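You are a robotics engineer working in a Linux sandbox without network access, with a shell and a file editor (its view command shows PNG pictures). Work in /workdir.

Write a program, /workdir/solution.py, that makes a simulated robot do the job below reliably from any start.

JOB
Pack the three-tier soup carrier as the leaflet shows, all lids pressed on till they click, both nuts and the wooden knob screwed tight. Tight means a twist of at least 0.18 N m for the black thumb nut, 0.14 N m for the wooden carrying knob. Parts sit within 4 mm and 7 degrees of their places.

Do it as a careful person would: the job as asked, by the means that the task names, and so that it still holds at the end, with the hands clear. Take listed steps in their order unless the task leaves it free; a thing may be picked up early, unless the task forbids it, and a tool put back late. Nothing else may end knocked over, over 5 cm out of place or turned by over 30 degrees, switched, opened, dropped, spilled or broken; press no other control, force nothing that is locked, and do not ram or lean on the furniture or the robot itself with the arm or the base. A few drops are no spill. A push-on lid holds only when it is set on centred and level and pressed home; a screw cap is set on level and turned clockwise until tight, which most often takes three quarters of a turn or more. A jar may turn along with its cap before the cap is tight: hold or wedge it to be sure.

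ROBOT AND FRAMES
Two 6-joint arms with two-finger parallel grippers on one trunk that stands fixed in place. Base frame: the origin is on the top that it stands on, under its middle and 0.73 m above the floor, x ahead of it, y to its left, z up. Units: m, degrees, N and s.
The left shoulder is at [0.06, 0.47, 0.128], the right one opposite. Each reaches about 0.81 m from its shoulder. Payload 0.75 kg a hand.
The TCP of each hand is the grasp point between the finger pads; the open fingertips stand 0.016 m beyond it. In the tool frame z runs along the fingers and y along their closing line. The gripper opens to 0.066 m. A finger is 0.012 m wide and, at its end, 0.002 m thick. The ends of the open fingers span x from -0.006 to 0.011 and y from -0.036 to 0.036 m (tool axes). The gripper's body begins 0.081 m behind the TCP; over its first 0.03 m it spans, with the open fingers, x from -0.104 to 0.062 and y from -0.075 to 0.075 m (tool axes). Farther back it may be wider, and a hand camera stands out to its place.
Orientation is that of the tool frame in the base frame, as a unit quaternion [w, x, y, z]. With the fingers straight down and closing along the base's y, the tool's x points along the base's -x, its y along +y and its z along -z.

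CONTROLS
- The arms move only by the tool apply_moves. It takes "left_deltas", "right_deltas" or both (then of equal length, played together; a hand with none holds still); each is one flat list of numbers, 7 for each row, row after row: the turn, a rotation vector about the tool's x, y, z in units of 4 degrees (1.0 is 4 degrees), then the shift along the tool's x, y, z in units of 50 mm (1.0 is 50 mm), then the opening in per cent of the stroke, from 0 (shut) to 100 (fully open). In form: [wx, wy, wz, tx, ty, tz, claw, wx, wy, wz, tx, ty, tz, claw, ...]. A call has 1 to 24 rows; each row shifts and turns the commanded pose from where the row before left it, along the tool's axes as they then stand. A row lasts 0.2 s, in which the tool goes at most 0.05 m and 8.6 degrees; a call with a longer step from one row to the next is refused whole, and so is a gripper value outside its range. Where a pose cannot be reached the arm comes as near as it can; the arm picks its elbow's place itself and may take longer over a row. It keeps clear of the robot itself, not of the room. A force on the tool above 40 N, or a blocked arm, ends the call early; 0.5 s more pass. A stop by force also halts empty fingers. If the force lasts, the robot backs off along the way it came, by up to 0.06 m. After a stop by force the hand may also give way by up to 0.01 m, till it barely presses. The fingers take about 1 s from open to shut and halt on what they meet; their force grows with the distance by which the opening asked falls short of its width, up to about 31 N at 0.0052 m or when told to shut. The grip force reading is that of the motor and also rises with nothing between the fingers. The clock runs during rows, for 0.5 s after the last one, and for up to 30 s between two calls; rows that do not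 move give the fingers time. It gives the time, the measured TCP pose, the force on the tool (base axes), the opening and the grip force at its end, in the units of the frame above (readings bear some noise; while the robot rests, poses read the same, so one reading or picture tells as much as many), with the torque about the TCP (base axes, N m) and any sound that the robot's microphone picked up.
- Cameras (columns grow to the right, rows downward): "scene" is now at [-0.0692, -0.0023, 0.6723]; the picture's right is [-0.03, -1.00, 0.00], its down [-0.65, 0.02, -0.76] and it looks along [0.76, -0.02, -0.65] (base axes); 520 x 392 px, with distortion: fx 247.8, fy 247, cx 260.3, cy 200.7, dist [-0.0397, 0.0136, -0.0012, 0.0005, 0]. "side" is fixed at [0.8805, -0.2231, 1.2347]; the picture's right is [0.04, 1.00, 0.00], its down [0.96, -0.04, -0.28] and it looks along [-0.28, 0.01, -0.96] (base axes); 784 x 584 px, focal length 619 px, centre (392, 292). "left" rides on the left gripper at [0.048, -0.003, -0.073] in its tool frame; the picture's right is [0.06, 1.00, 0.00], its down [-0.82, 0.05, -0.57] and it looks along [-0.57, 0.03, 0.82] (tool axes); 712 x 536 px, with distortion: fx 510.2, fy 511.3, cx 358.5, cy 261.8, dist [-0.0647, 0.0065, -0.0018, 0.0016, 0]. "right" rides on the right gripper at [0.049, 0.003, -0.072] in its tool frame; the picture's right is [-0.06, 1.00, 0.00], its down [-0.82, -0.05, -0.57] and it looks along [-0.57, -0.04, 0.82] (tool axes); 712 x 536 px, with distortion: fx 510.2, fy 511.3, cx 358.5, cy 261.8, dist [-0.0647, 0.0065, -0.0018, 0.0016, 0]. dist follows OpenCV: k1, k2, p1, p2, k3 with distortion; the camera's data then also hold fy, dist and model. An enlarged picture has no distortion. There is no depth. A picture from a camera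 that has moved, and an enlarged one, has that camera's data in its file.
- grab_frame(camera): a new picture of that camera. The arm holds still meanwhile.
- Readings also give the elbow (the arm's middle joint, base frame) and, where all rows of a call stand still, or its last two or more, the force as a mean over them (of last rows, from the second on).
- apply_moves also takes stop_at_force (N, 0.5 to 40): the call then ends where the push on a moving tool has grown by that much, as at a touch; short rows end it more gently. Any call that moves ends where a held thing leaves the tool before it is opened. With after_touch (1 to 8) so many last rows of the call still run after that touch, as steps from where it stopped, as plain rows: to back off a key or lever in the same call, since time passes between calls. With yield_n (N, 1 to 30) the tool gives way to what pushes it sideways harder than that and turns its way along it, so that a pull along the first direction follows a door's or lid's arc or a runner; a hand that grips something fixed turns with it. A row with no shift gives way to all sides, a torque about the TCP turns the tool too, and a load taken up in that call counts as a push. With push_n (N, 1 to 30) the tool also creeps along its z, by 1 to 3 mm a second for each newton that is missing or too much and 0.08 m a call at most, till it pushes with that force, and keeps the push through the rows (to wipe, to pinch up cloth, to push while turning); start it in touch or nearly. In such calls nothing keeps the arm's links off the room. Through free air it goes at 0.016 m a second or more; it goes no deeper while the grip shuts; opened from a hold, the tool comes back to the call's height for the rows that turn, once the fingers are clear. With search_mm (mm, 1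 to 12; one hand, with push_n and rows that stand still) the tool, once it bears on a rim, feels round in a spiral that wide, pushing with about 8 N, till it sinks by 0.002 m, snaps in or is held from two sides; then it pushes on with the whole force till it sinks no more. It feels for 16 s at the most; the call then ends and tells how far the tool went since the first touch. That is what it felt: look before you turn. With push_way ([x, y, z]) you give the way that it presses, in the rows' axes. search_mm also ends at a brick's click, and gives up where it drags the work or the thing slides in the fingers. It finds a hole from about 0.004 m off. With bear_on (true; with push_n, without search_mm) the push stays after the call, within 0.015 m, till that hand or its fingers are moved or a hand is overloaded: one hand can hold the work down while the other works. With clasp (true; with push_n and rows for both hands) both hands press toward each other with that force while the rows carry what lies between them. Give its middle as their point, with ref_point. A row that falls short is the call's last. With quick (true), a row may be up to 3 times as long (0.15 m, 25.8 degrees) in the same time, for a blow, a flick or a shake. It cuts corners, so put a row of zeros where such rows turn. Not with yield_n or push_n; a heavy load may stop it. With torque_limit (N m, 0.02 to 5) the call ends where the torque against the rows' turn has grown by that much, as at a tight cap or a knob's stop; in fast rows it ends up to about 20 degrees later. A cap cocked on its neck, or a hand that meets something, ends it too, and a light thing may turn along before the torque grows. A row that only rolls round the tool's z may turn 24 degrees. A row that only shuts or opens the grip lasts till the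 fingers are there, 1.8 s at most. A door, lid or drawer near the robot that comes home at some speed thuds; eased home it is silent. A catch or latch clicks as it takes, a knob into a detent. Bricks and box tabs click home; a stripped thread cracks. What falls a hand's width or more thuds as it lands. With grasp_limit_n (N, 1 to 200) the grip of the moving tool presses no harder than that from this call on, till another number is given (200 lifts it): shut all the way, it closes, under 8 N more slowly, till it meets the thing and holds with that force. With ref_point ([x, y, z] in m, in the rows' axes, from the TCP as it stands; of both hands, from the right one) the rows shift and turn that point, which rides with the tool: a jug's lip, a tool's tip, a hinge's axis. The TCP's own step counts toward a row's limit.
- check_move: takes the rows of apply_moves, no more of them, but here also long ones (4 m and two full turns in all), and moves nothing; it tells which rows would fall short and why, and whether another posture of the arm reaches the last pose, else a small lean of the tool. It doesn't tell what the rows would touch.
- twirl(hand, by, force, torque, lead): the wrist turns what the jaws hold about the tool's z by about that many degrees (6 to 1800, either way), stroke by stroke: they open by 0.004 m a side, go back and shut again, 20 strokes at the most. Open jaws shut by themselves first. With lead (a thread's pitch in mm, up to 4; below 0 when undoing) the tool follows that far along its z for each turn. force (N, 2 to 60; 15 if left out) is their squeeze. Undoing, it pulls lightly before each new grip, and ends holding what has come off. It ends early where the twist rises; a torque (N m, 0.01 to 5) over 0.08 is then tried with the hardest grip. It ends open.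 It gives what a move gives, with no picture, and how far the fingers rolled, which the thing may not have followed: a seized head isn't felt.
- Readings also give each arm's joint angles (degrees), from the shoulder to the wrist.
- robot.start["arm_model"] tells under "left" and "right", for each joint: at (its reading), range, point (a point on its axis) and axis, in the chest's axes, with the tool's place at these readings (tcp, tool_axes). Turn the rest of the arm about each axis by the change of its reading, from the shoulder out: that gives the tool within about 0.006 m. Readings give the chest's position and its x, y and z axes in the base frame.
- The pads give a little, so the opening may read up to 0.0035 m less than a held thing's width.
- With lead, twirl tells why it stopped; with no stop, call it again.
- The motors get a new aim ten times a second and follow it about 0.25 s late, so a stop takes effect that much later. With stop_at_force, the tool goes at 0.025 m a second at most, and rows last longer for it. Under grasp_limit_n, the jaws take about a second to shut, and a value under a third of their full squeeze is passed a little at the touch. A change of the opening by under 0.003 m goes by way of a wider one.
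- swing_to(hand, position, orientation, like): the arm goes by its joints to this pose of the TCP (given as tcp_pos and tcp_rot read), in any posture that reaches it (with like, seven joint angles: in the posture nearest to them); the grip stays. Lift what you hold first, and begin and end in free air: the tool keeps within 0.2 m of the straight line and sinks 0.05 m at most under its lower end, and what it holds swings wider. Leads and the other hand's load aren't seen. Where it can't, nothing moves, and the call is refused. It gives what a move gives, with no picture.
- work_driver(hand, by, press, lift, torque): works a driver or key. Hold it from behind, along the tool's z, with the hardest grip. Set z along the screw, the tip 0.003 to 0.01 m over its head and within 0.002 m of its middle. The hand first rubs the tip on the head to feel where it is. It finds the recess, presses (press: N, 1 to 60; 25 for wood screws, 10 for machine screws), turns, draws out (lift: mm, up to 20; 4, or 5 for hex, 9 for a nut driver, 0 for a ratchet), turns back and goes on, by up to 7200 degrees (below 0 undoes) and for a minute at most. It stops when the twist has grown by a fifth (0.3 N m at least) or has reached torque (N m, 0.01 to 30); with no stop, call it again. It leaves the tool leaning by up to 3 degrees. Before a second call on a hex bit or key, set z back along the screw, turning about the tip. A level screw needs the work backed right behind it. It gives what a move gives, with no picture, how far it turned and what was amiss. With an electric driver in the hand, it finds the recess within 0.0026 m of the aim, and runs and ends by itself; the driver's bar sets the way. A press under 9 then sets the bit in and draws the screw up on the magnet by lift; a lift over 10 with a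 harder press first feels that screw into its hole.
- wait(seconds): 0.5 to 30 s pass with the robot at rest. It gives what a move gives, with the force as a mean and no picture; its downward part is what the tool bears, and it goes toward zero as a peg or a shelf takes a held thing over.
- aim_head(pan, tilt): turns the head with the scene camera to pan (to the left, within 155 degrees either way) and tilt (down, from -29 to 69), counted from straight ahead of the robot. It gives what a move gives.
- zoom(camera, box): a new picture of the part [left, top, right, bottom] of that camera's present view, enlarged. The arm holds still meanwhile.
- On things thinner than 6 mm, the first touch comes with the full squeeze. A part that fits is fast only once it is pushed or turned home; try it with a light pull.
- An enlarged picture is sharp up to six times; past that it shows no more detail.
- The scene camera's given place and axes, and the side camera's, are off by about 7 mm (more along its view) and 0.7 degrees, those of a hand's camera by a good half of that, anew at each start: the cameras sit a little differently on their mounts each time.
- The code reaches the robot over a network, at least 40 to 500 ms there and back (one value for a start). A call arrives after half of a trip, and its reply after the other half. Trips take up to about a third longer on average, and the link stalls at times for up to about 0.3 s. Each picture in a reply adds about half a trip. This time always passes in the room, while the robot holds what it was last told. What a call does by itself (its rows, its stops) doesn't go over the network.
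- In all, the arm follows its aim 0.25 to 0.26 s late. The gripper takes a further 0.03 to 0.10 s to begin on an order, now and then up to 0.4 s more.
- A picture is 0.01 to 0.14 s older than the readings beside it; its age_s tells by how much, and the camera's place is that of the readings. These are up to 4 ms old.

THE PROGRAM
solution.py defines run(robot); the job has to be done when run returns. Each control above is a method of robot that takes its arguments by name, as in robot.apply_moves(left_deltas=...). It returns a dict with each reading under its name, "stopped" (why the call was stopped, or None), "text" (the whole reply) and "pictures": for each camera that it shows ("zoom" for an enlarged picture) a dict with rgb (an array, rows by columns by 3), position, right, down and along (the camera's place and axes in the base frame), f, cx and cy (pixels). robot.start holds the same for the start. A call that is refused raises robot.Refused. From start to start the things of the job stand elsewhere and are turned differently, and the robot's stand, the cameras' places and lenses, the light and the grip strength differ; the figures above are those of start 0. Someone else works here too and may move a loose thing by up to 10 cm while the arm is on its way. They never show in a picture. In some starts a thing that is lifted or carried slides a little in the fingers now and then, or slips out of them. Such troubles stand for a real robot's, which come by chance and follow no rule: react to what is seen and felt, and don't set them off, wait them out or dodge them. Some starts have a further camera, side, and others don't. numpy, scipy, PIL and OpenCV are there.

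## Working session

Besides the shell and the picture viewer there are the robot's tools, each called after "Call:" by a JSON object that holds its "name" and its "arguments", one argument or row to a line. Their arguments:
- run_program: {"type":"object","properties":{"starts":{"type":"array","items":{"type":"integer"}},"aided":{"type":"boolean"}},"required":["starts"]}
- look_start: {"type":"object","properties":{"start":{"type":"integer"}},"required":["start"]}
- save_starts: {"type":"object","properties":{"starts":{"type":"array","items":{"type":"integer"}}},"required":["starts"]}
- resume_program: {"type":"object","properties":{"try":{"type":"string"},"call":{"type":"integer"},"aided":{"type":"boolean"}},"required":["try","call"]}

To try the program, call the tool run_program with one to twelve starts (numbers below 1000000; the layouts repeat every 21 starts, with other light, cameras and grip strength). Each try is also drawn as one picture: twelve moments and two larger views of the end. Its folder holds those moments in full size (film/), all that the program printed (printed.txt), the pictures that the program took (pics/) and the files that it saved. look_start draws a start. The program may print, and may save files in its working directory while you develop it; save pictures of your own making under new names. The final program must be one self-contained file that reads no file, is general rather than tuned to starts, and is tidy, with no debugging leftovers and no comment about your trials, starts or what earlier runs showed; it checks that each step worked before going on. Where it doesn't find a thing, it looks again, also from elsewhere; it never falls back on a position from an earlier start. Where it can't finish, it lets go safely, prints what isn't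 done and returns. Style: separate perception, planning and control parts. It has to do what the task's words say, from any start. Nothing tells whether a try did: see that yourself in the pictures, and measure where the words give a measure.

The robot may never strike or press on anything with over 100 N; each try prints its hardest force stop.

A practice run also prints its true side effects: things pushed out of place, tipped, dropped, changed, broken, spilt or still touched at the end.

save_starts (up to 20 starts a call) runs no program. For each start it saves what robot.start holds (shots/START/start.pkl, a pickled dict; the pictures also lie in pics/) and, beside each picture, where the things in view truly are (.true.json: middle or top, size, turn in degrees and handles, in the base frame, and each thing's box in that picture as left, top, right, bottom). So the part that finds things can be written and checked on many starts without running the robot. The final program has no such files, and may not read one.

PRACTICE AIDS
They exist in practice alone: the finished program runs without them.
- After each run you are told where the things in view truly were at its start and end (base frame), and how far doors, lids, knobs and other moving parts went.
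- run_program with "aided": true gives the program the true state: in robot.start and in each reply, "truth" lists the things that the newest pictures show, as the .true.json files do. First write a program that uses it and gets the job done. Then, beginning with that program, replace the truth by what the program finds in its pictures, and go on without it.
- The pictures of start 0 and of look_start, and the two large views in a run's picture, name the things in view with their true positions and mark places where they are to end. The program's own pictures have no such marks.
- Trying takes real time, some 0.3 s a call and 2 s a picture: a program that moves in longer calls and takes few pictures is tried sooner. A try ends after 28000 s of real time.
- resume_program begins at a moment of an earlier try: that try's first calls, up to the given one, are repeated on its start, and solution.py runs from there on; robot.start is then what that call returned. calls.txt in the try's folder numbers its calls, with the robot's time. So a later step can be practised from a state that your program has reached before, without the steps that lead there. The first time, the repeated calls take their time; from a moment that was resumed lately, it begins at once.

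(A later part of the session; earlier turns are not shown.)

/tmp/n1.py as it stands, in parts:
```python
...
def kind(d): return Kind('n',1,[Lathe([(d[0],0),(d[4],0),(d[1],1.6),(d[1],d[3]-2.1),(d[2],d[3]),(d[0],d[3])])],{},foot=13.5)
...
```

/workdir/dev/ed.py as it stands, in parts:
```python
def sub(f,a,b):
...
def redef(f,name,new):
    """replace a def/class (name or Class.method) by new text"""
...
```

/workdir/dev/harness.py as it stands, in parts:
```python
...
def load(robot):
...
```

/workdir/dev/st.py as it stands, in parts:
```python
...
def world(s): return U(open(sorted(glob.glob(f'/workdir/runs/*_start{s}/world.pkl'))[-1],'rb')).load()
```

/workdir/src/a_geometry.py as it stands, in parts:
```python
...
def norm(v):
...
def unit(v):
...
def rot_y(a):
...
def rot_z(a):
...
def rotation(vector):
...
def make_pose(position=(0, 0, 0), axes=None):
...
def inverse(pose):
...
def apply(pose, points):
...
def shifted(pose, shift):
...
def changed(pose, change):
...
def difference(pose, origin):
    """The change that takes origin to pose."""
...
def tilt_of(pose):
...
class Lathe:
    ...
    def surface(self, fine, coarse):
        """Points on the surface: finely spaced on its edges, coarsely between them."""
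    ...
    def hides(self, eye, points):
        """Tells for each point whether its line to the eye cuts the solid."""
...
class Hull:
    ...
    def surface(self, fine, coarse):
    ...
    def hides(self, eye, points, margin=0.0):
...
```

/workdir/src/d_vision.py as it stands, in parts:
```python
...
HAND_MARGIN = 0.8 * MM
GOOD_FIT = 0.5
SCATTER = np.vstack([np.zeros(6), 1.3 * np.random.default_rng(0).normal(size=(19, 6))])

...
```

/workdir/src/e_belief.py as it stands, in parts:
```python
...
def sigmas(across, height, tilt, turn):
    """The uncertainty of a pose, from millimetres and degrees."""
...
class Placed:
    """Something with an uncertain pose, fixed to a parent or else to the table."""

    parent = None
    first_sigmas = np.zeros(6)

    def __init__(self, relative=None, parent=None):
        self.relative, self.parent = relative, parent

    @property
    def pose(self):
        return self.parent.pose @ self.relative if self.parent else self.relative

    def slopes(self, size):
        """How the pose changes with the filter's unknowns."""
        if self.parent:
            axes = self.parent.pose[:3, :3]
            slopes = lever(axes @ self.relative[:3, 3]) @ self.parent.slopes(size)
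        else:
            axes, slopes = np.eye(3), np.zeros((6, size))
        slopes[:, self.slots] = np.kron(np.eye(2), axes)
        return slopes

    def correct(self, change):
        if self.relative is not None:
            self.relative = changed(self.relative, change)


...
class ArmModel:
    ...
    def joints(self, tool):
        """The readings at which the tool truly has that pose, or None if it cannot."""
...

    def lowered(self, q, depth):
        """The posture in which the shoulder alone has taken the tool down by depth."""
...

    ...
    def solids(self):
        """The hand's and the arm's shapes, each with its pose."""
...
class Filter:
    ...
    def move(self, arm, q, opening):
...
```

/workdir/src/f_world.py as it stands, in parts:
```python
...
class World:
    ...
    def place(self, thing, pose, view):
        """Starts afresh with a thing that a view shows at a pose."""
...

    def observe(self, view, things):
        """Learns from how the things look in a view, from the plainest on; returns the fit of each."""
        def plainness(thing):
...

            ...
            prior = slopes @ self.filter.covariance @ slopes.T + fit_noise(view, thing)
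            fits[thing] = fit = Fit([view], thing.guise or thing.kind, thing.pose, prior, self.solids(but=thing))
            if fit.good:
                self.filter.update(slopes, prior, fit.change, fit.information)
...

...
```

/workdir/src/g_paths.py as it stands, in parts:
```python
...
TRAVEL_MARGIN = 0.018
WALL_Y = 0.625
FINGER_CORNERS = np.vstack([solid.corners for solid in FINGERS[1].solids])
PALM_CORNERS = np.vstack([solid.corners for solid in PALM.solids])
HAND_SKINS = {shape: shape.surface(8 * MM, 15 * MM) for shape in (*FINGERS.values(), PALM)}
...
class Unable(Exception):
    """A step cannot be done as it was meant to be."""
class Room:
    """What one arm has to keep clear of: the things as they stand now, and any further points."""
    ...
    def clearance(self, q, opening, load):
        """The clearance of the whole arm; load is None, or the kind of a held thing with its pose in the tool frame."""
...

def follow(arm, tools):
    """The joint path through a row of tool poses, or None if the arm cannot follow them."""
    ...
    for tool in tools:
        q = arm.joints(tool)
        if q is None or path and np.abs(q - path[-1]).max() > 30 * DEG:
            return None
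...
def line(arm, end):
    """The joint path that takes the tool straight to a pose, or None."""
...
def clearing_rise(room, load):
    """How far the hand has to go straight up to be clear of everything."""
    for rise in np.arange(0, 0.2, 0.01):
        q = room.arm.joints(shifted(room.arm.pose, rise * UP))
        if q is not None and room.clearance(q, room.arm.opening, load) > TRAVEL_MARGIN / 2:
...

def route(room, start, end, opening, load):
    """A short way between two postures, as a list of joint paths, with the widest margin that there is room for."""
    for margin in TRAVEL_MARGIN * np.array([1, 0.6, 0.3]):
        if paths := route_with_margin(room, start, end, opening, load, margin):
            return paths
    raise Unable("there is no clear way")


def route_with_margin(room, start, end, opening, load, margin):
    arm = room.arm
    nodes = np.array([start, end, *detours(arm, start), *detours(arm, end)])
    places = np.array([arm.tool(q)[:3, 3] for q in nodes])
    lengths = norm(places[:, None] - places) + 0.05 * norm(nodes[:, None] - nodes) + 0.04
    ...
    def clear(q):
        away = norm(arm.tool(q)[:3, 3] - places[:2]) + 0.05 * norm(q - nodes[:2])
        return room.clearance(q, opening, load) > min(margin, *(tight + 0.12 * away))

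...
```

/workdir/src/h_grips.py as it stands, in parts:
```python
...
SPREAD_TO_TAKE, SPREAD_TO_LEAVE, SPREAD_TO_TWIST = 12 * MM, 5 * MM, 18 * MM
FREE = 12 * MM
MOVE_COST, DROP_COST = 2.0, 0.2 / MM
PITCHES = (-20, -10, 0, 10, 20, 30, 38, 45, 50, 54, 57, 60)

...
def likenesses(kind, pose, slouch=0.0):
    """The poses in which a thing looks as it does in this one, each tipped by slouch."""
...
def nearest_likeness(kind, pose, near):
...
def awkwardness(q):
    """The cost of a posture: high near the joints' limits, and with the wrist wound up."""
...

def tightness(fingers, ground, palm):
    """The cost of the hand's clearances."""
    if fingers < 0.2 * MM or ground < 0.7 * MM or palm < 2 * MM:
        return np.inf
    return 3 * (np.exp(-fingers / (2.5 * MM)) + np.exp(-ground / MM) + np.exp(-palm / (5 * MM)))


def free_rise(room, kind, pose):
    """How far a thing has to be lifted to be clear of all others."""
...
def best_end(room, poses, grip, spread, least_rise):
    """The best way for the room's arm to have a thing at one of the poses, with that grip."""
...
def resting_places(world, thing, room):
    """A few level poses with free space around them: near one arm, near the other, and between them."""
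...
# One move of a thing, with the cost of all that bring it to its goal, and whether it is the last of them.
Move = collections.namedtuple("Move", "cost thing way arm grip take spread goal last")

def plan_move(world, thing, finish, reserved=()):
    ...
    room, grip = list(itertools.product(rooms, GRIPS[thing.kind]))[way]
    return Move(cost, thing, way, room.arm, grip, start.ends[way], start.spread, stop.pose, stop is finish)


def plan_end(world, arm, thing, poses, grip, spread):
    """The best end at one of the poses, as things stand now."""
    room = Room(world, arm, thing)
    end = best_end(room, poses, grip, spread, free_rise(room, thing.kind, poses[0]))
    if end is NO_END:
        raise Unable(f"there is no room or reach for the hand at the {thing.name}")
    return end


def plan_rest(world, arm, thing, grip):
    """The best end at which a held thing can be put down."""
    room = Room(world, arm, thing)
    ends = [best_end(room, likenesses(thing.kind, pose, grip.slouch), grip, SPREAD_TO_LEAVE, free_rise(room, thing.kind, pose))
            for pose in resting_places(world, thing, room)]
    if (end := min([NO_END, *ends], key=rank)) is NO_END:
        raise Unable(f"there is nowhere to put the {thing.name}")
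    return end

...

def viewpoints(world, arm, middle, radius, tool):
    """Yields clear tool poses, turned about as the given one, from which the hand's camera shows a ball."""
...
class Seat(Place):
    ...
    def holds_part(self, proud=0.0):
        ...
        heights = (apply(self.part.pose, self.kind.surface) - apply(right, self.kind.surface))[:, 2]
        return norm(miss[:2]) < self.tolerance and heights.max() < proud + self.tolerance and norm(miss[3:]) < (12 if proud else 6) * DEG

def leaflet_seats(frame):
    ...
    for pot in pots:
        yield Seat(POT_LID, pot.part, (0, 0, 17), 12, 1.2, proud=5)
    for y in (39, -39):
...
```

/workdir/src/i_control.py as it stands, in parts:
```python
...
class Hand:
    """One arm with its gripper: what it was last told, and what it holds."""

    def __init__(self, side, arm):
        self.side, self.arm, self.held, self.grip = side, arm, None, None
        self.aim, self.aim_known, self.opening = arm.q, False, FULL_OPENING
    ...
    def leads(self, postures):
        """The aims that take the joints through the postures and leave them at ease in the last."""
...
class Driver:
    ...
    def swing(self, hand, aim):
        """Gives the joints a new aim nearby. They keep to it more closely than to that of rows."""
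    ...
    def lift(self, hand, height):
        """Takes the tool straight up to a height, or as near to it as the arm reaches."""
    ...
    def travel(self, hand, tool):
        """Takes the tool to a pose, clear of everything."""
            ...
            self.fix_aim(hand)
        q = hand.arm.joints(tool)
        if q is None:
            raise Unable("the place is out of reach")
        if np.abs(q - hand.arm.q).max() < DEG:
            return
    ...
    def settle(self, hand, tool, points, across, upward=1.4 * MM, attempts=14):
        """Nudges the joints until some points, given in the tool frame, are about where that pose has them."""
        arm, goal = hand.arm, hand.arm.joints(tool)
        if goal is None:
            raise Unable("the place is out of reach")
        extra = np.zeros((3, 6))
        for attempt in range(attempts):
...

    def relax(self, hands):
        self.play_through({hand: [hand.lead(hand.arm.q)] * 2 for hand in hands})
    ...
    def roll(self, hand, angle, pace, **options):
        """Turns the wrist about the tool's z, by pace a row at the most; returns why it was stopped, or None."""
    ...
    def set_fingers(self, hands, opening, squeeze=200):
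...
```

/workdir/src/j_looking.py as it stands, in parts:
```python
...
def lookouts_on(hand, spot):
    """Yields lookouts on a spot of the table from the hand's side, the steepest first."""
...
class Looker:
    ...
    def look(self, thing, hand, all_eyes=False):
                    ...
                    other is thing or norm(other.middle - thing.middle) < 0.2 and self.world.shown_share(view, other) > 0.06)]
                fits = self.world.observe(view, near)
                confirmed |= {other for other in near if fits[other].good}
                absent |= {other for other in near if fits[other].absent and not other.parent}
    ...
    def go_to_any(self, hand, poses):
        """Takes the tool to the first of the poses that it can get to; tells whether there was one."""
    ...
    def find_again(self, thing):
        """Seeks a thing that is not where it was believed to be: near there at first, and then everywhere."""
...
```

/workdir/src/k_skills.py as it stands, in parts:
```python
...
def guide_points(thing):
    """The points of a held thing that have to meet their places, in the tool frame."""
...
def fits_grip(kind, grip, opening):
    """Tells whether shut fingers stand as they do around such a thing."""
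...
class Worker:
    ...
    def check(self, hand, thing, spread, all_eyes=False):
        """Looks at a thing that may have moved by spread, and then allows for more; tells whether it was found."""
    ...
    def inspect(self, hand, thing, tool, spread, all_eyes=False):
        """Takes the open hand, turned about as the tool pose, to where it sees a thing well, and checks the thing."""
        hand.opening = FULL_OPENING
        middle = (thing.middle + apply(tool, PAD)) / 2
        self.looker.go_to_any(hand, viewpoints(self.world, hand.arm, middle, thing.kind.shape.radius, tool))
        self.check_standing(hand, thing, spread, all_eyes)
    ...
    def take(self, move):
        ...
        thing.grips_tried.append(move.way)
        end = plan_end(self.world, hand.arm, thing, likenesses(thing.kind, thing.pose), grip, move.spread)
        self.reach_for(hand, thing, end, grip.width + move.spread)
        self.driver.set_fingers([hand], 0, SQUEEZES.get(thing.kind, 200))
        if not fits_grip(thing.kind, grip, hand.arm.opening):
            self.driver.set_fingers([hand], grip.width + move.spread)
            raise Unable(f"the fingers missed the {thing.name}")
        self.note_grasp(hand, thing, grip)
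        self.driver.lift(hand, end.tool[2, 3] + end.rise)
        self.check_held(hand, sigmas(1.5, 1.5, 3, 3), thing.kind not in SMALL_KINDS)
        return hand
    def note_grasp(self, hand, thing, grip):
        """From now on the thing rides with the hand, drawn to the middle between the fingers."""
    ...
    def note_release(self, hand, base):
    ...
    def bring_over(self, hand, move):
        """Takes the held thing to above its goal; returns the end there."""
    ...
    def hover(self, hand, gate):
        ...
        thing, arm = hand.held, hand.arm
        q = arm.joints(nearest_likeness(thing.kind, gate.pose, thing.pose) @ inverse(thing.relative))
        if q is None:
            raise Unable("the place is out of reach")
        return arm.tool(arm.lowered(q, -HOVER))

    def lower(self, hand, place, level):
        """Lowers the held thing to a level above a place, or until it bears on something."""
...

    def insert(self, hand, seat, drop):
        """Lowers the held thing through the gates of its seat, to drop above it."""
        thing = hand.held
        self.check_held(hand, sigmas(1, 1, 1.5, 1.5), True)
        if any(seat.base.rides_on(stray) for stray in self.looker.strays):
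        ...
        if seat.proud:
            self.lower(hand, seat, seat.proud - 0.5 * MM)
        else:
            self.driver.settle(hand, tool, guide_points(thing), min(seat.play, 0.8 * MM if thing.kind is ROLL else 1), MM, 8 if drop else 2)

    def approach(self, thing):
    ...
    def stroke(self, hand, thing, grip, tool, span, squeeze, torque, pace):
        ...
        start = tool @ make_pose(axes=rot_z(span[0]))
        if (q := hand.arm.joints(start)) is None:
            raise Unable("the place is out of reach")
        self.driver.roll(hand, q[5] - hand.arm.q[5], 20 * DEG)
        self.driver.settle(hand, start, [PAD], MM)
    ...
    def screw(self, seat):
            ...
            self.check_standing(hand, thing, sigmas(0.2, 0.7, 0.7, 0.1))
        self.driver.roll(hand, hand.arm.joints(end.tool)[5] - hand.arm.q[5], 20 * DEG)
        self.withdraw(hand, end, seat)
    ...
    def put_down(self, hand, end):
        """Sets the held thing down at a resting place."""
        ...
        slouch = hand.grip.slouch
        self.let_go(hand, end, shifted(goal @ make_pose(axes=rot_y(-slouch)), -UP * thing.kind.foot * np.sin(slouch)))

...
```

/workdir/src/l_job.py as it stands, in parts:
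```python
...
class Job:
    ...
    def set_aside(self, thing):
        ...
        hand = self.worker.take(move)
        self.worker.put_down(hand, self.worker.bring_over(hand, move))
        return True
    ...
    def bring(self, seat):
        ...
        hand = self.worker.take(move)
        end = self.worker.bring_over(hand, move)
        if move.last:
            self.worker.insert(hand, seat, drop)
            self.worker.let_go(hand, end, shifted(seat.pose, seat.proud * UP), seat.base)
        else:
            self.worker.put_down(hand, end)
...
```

```bash
cd /workdir && cp -r src /tmp/src_029 && cat > /tmp/e.py <<'EOF'
from ed import *
# ---- tolerant inverse kinematics
sub('e','''    def lowered(self, q, depth):''','''    def nearest_joints(self, tool, most_lean=5 * DEG):
        """As joints; but where need be, the tool leans a little about its load or its tip."""
        pivot = make_pose(apply(tool, self.load[1] if self.load else TIP))
        axis = unit(np.cross(UP, pivot[:3, 3] - self.chain.shoulder))
        for lean in sorted(np.linspace(-most_lean, most_lean, 15), key=abs):
            if (q := self.joints(pivot @ make_pose(axes=rotation(axis * lean)) @ inverse(pivot) @ tool)) is not None:
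                return q
        return None

    def lowered(self, q, depth):''')
sub('g','''        q = arm.joints(tool)
        if q is None or path''','''        q = arm.nearest_joints(tool)
        if q is None or path''')
sub('g','''def follow(arm, tools):''','''def posture_for(arm, tool):
    if (q := arm.nearest_joints(tool)) is None:
        raise Unable("the place is out of reach")
    return q


def follow(arm, tools):''')
sub('g','q = room.arm.joints(shifted(room.arm.pose, rise * UP))','q = room.arm.nearest_joints(shifted(room.arm.pose, rise * UP))')
redef('g','detours','''
def detours(arm, q, scattered):
    """Postures with the tool raised and drawn in from where q has it, and so many more scattered around there."""
    tool = arm.tool(q)
    inward = unit((arm.chain.shoulder - tool[:3, 3]) * [1, 1, 0])
    tools = [shifted(tool, inward * back + UP * rise) for back in (0, 0.05, 0.14) for rise in (0, 0.03, 0.065, 0.12, 0.2, 0.28)]
    tools += [changed(tool, change) for change in CHANCE.normal(size=(scattered, 6)) * sigmas(50, 50, 0, 35) + [0, 0, 0.04, 0, 0, 0]]
    postures = (arm.nearest_joints(tool, (5 if arm.load else 25) * DEG) for tool in tools[1:] if tool[2, 3] < 0.42)
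    return [posture for posture in postures if posture is not None]
''')
redef('g','route','''
def route(room, start, end, opening, load):
    """A short way between two postures, as a list of joint paths, with the widest margin that there is room for."""
    for share, scattered in ((1, 0), (0.6, 0), (0.6, 25), (0.3, 40)):
        nodes = np.array([start, end, *detours(room.arm, start, scattered), *detours(room.arm, end, scattered)])
        if paths := route_through(room, nodes, opening, load, share * TRAVEL_MARGIN):
            return paths
    raise Unable("there is no clear way")
''')
sub('g','''def route_with_margin(room, start, end, opening, load, margin):
    arm = room.arm
    nodes = np.array([start, end, *detours(arm, start), *detours(arm, end)])
''','''def route_through(room, nodes, opening, load, margin):
    """The shortest clear way from the first node to the second, or None. Near those two, the margin may be less."""
    arm = room.arm
''')
sub('g','tight + 0.12 * away','tight + margin * away / 0.15')
sub('g','WALL_Y = 0.625\n','WALL_Y = 0.625\nCHANCE = np.random.default_rng(0)\n')
sub('i','''        q = hand.arm.joints(tool)
        if q is None:
            raise Unable("the place is out of reach")
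''','''        q = posture_for(hand.arm, tool)
''')
sub('i','''hand.arm, hand.arm.joints(tool)
        if goal is None:
            raise Unable("the place is out of reach")
''','''hand.arm, posture_for(hand.arm, tool)
''')
sub('i','''self.held, self.grip = side, arm, None, None''','''self.held, self.grip, self.origin = side, arm, None, None, None''')
sub('i','what it was last told, and what it holds.','what it was last told, what it holds, and the end at which it took that.')
# ---- planning
redef('h','tightness','''
def tightness(fingers, ground, palm):
    """The cost of the hand's clearances. A graze is a last resort."""
    if fingers < -0.6 * MM or ground < 0.2 * MM or palm < 0.8 * MM:
        return np.inf
    grazing = fingers < 0.2 * MM or ground < 0.7 * MM or palm < 2 * MM
    return 3 * (np.exp(-fingers / (2.5 * MM)) + np.exp(-ground / MM) + np.exp(-palm / (5 * MM))) + 5 * grazing
''')
sub('h','"cost thing way arm grip take spread goal last"','"cost thing way arm grip take spread goal leave last"')
sub('h','start.spread, stop.pose, stop is finish)','start.spread, stop.pose, stop.ends[way], stop is finish)')
redef('h','plan_end','''
def plan_end(world, arm, thing, poses, grip, spread):
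    """The best end at one of the poses, as things stand now."""
    room = Room(world, arm, thing)
    return best_end(room, poses, grip, spread, free_rise(room, thing.kind, poses[0]))


def plan_leave(world, move):
    """The end at which the held thing comes to its move's goal, as it now lies in the hand."""
    thing, grip = move.thing, move.grip._replace(tool=inverse(move.thing.relative))
    end = plan_end(world, move.arm, thing, likenesses(thing.kind, move.goal, 0 if move.last else grip.slouch), grip, SPREAD_TO_LEAVE)
    if end is not NO_END:
        return end
    if np.any(np.abs(difference(grip.tool, move.grip.tool)) > sigmas(4, 4, 7, 7)):
        raise Unable(f"the {thing.name} lies askew in the hand")
    return move.leave._replace(tool=move.leave.tool @ inverse(move.grip.tool) @ grip.tool)
''')
redef('h','plan_rest','''
def plan_rest(world, arm, thing, grip):
    """The best end at which a held thing can be put down."""
    grip = grip._replace(tool=inverse(thing.relative))
    return min([NO_END, *(plan_end(world, arm, thing, likenesses(thing.kind, pose, grip.slouch), grip, SPREAD_TO_LEAVE)
                          for pose in resting_places(world, thing, Room(world, arm, thing)))], key=rank)
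''')
redef('h','viewpoints','''
def viewpoints(world, arm, thing, tool):
    """Yields clear tool poses from which the hand's camera shows a thing, at first those turned about as the given one."""
    room, others, poorer = Room(world, arm), world.solids(but=thing), []
    middle, points = (thing.middle + apply(tool, PAD)) / 2, apply(thing.pose, thing.kind.surface[::5])
    pitch, outward = np.arcsin(-tool[2, 0]), np.arctan2(*(middle - arm.chain.shoulder)[1::-1])
    alike = [tool[:3, :3] @ rot_y(max(pitch - most * DEG, 0)) for most in (15, 30, 45)]
    unlike = [rot_z(outward + turn * DEG) @ rot_y(np.pi - lean * DEG) for lean in (15, 32, 50, 65) for turn in (0, 50, -50)]
    for choices in (alike, unlike):
        for stretch, axes in itertools.product((1, 1.3, 1.7, 2.2), choices):
            eye = middle - axes @ SIGHT * stretch * (0.12 + thing.kind.shape.radius)
            pose = make_pose(eye - axes @ CAMERA_IN_TOOL, axes)
            q = arm.joints(pose)
            if awkwardness(q) < 2 and room.clearance(q, FULL_OPENING, None) > TRAVEL_MARGIN:
                hidden = np.any([shape.hides(place, eye, points) for shape, place in others], 0).mean()
                if hidden < (0.6 if thing.parent or thing.kind is FRAME else 0.3):
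                    yield pose
                else:
                    poorer.append((hidden, pose))
    yield from (pose for _, pose in sorted(poorer, key=rank))
''')
sub('h','FREE = 12 * MM\n','FREE = 12 * MM\nSIGHT = rot_y(-23 * DEG) @ UP\n')
sub('h','(0, 0, 17), 12, 1.2, proud=5)','(0, 0, 17), 12, 1.2, drops=(3, 5.5), proud=1.5)')
sub('h','heights.max() < proud + self.tolerance and','heights.max() < proud + (4.5 * MM if proud else self.tolerance) and')
# ---- perception
sub('d','''    @property
    def absent(self):
        return self.quality < GOOD_FIT / 2''','''    @property
    def passable(self):
        """A faint outline will do, if most of it is seen and it lies about where it was expected."""
        needed = FAINT_FIT + 0.2 * max(1 - self.seen, 0) + 0.012 * norm(self.change[:3]) / MM
        return self.good or self.quality > needed and self.seen > 0.3 and self.surprise < 3.2

    @property
    def absent(self):
        return self.quality < GOOD_FIT / 2''')
sub('d','GOOD_FIT = 0.5\n','GOOD_FIT, FAINT_FIT = 0.5, 0.32\n')
sub('f','''    def observe(self, view, things):
        """Learns from how the things look in a view, from the plainest on; returns the fit of each."""''','''    def observe(self, view, things, sought=None):
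        """Learns from how the things look in a view, from the plainest on; returns the fit of each."""''')
sub('f','''prior, self.solids(but=thing))
            if fit.good:''','''prior, self.solids(but=thing),
                                    FINEST_GRAIN * (1.7 if thing.kind is ROLL else 1))
            if fit.passable if thing is sought else fit.good:''')
sub('j','''self.world.observe(view, near)
                confirmed |= {other for other in near if fits[other].good}''','''self.world.observe(view, near, None if thing in confirmed else thing)
                confirmed |= {other for other in near if fits[other].passable}''')
# ---- skills
sub('k','''        middle = (thing.middle + apply(tool, PAD)) / 2
        self.looker.go_to_any(hand, viewpoints(self.world, hand.arm, middle, thing.kind.shape.radius, tool))''','''        self.looker.go_to_any(hand, viewpoints(self.world, hand.arm, thing, tool))''')
sub('k','''grip, move.spread)
        self.reach_for''','''grip, move.spread)
        if end is NO_END:
            raise Unable(f"there is no room or reach for the hand at the {thing.name}")
        self.reach_for''')
sub('k','''        self.note_grasp(hand, thing, grip)
        self.driver.lift''','''        self.note_grasp(hand, thing, grip)
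        hand.origin = end._replace(tool=hand.arm.pose)
        self.driver.lift''')
redef('k','Worker.bring_over','')
sub('k','''        q = arm.joints(nearest_likeness(thing.kind, gate.pose, thing.pose) @ inverse(thing.relative))
        if q is None:
            raise Unable("the place is out of reach")
''','''        q = posture_for(arm, nearest_likeness(thing.kind, gate.pose, thing.pose) @ inverse(thing.relative))
''')
sub('k','''    def insert(self, hand, seat, drop):
        """Lowers the held thing through the gates of its seat, to drop above it."""
        thing = hand.held
''','''    def insert(self, hand, end, seat, drop):
        """Lowers the held thing through the gates of its seat, and lets it go at drop above that."""
        thing = hand.held
        self.driver.travel(hand, shifted(end.tool, end.rise * UP))
''')
sub('k','''            self.lower(hand, seat, seat.proud - 0.5 * MM)
        else:
            self.driver.settle(hand, tool, guide_points(thing), min(seat.play, 0.8 * MM if thing.kind is ROLL else 1), MM, 8 if drop else 2)
''','''            self.lower(hand, seat, drop - 0.5 * MM)
        else:
            self.driver.settle(hand, tool, guide_points(thing), 0.8 * MM if drop else seat.play, MM, 8 if drop else 2)
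        self.let_go(hand, shifted(seat.pose, seat.proud * UP), seat.base)
        if thing.kind is ROLL:
            self.centre(hand, thing, seat)
        self.leave(hand, thing, end)

    def centre(self, hand, roll, seat):
        """Shifts a roll that lies under the open fingers to the middle of its compartment."""
        for tolerance in np.array([1.3, 1.6, 2, 2.3]) * MM:
            if not self.check(hand, roll, sigmas(1.8, 0.3, 1, 1), True):
                return
            miss = seat.pose[:2, 3] - roll.pose[:2, 3]
            if not tolerance < norm(miss) < 0.01 or tilt_of(roll.pose) > 15 * DEG:
                return
            self.driver.set_fingers([hand], 0, SQUEEZES[ROLL])
            self.note_grasp(hand, roll, Grip(make_pose(UP * 0.018, inverse(roll.pose)[:3, :3] @ hand.arm.pose[:3, :3]), 0.035, 0, 0))
            tool = shifted(hand.arm.pose, (seat.pose - roll.pose)[:3, 3] * [1, 1, 0])
            self.driver.settle(hand, tool, guide_points(roll), 0.6 * MM, attempts=5)
            self.let_go(hand, seat.pose, seat.base)
''')
sub('k','''        if (q := hand.arm.joints(start)) is None:
            raise Unable("the place is out of reach")
        self.driver.roll(hand, q[5] - hand.arm.q[5], 20 * DEG)''','''        self.driver.roll(hand, posture_for(hand.arm, start)[5] - hand.arm.q[5], 20 * DEG)''')
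sub('k','hand.arm.joints(end.tool)[5] - hand','posture_for(hand.arm, end.tool)[5] - hand')
redef('k','Worker.let_go','''
    def let_go(self, hand, place, base=None):
        """Opens the fingers. The thing is taken to come to rest level with a place."""
        thing = hand.held
        self.driver.set_fingers([hand], hand.grip.width + SPREAD_TO_LEAVE)
        self.note_release(hand, base)
        pose = make_pose([*thing.pose[:2, 3], place[2, 3]], nearest_likeness(thing.kind, place, thing.pose)[:3, :3])
        thing.relative = inverse(base.pose) @ pose if base else pose

    def leave(self, hand, thing, end):
        """Takes the open fingers up from around a thing, and checks how that has come to rest."""
        self.driver.rise(hand, 0.012)
        self.driver.lift(hand, end.tool[2, 3] + end.rise)
        self.inspect(hand, thing, end.tool, sigmas(1.5, 1, 1.5, 1.5), True)
''')
sub('k','''        self.let_go(hand, end, shifted(goal @ make_pose(axes=rot_y(-slouch)), -UP * thing.kind.foot * np.sin(slouch)))''','''        self.let_go(hand, shifted(goal @ make_pose(axes=rot_y(-slouch)), -UP * thing.kind.foot * np.sin(slouch)))
        self.leave(hand, thing, end)''')
sub('i','''    def relax(self, hands):''','''    def rise(self, hand, height):
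        """Takes the tool a little way straight up, keeping closely to its line."""
        if (q := hand.arm.nearest_joints(shifted(hand.arm.pose, height * UP))) is not None:
            self.swing(hand, hand.leads([q])[0])

    def relax(self, hands):''')
redef('k','Worker.recover','''
    def look_again(self, thing):
        """Looks from other sides at where a thing was believed to be; tells whether it is there after all."""
        for hand in sorted(self.hands.values(), key=lambda hand: norm(hand.arm.chain.shoulder - thing.middle)):
            self.looker.use(hand)
            hand.opening = FULL_OPENING
            above = make_pose(thing.middle, next(lookouts_on(hand, thing.middle[:2]))[:3, :3])
            if self.looker.go_to_any(hand, viewpoints(self.world, hand.arm, thing, above)):
                return self.check(hand, thing, sigmas(2, 1, 2, 2), True)
        return False

    def free_hands(self):
        """Takes the hands up from whatever they are at, and puts down what they hold."""
        for hand in list(self.looker.busy):
            if hand.held and not fits_grip(hand.held.kind, hand.grip, hand.arm.opening):
                self.looker.strays.add(hand.held)
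                hand.opening = hand.grip.width + SPREAD_TO_LEAVE
                self.note_release(hand, None)
            self.driver.lift(hand, hand.arm.pose[2, 3] + clearing_rise(Room(self.world, hand.arm), hand.load))
            if hand.held:
                end = plan_rest(self.world, hand.arm, hand.held, hand.grip)
                self.put_down(hand, end if end.cost < 5 else hand.origin)

    def recover(self):
        """After a mishap: frees the hands, and finds whatever has strayed."""
        self.free_hands()
        while self.looker.strays:
            thing = next(iter(self.looker.strays))
            if not thing.found or not self.look_again(thing):
                self.looker.find_again(thing)
''')
sub('l','self.worker.put_down(hand, self.worker.bring_over(hand, move))','self.worker.put_down(hand, plan_leave(self.world, move))')
sub('l','''        end = self.worker.bring_over(hand, move)
        if move.last:
            self.worker.insert(hand, seat, drop)
            self.worker.let_go(hand, end, shifted(seat.pose, seat.proud * UP), seat.base)
''','''        end = plan_leave(self.world, move)
        if move.last:
            self.worker.insert(hand, end, seat, drop)
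''')
EOF
./py /tmp/e.py; W=150 ./lr 029 16 265 300 | head -20
```

```text
265 TEXT apply_moves ['stopped in row 11 (right hand): the held thing left the tool
265 UNABLE stopped in row 11 (right hand): the held thing left the tool
271 see right roll BAD q0.00 v0.40 s0.0 [0.0 0.0 0.0 -0.0 0.0 -0.0] +0
272 see scene roll BAD q0.03 v0.72 s0.8 [-2.2 0.0 1.6 0.3 -0.3 0.0] +4
273 see left roll BAD q0.06 v0.64 s0.6 [-0.4 -1.2 -0.9 -0.1 -0.1 -0.0] +5
274 see right roll BAD q0.00 v0.00 s0.0 [6.2 -6.0 1.7 3.5 3.6 -0.0] +0
275 see scene roll BAD q0.03 v0.70 s0.3 [1.3 0.2 0.3 -0.4 0.6 -0.2] +4
276 see left roll BAD q0.17 v0.74 s2.7 [-5.0 15.4 -2.8 -6.5 -0.5 -2.9] +5
281 see right roll BAD q0.08 v1.00 s2.3 [1.0 9.5 2.3 -3.3 0.4 -0.0] +3
282 see scene roll BAD q0.19 v1.00 s3.2 [-2.8 12.1 -6.4 -3.0 1.3 -0.0] +5
283 see left roll BAD q0.00 v0.00 s0.0 [-7.0 0.0 -2.1 -0.0 -3.8 0.0] +5
284 see right roll BAD q0.09 v1.00 s1.8 [1.0 11.4 5.5 -2.7 -0.8 0.0] +3
285 see scene roll BAD q0.18 v1.00 s2.1 [-11.5 13.2 0.5 -3.4 -0.4 -0.2] +5
286 see left roll BAD q0.00 v0.00 s0.0 [-8.4 0.8 -2.7 -0.3 -3.1 0.0] +5
286 UNABLE the roll is not where it was ['put_down', 'let_go', 'inspect', 'check_standing']
```

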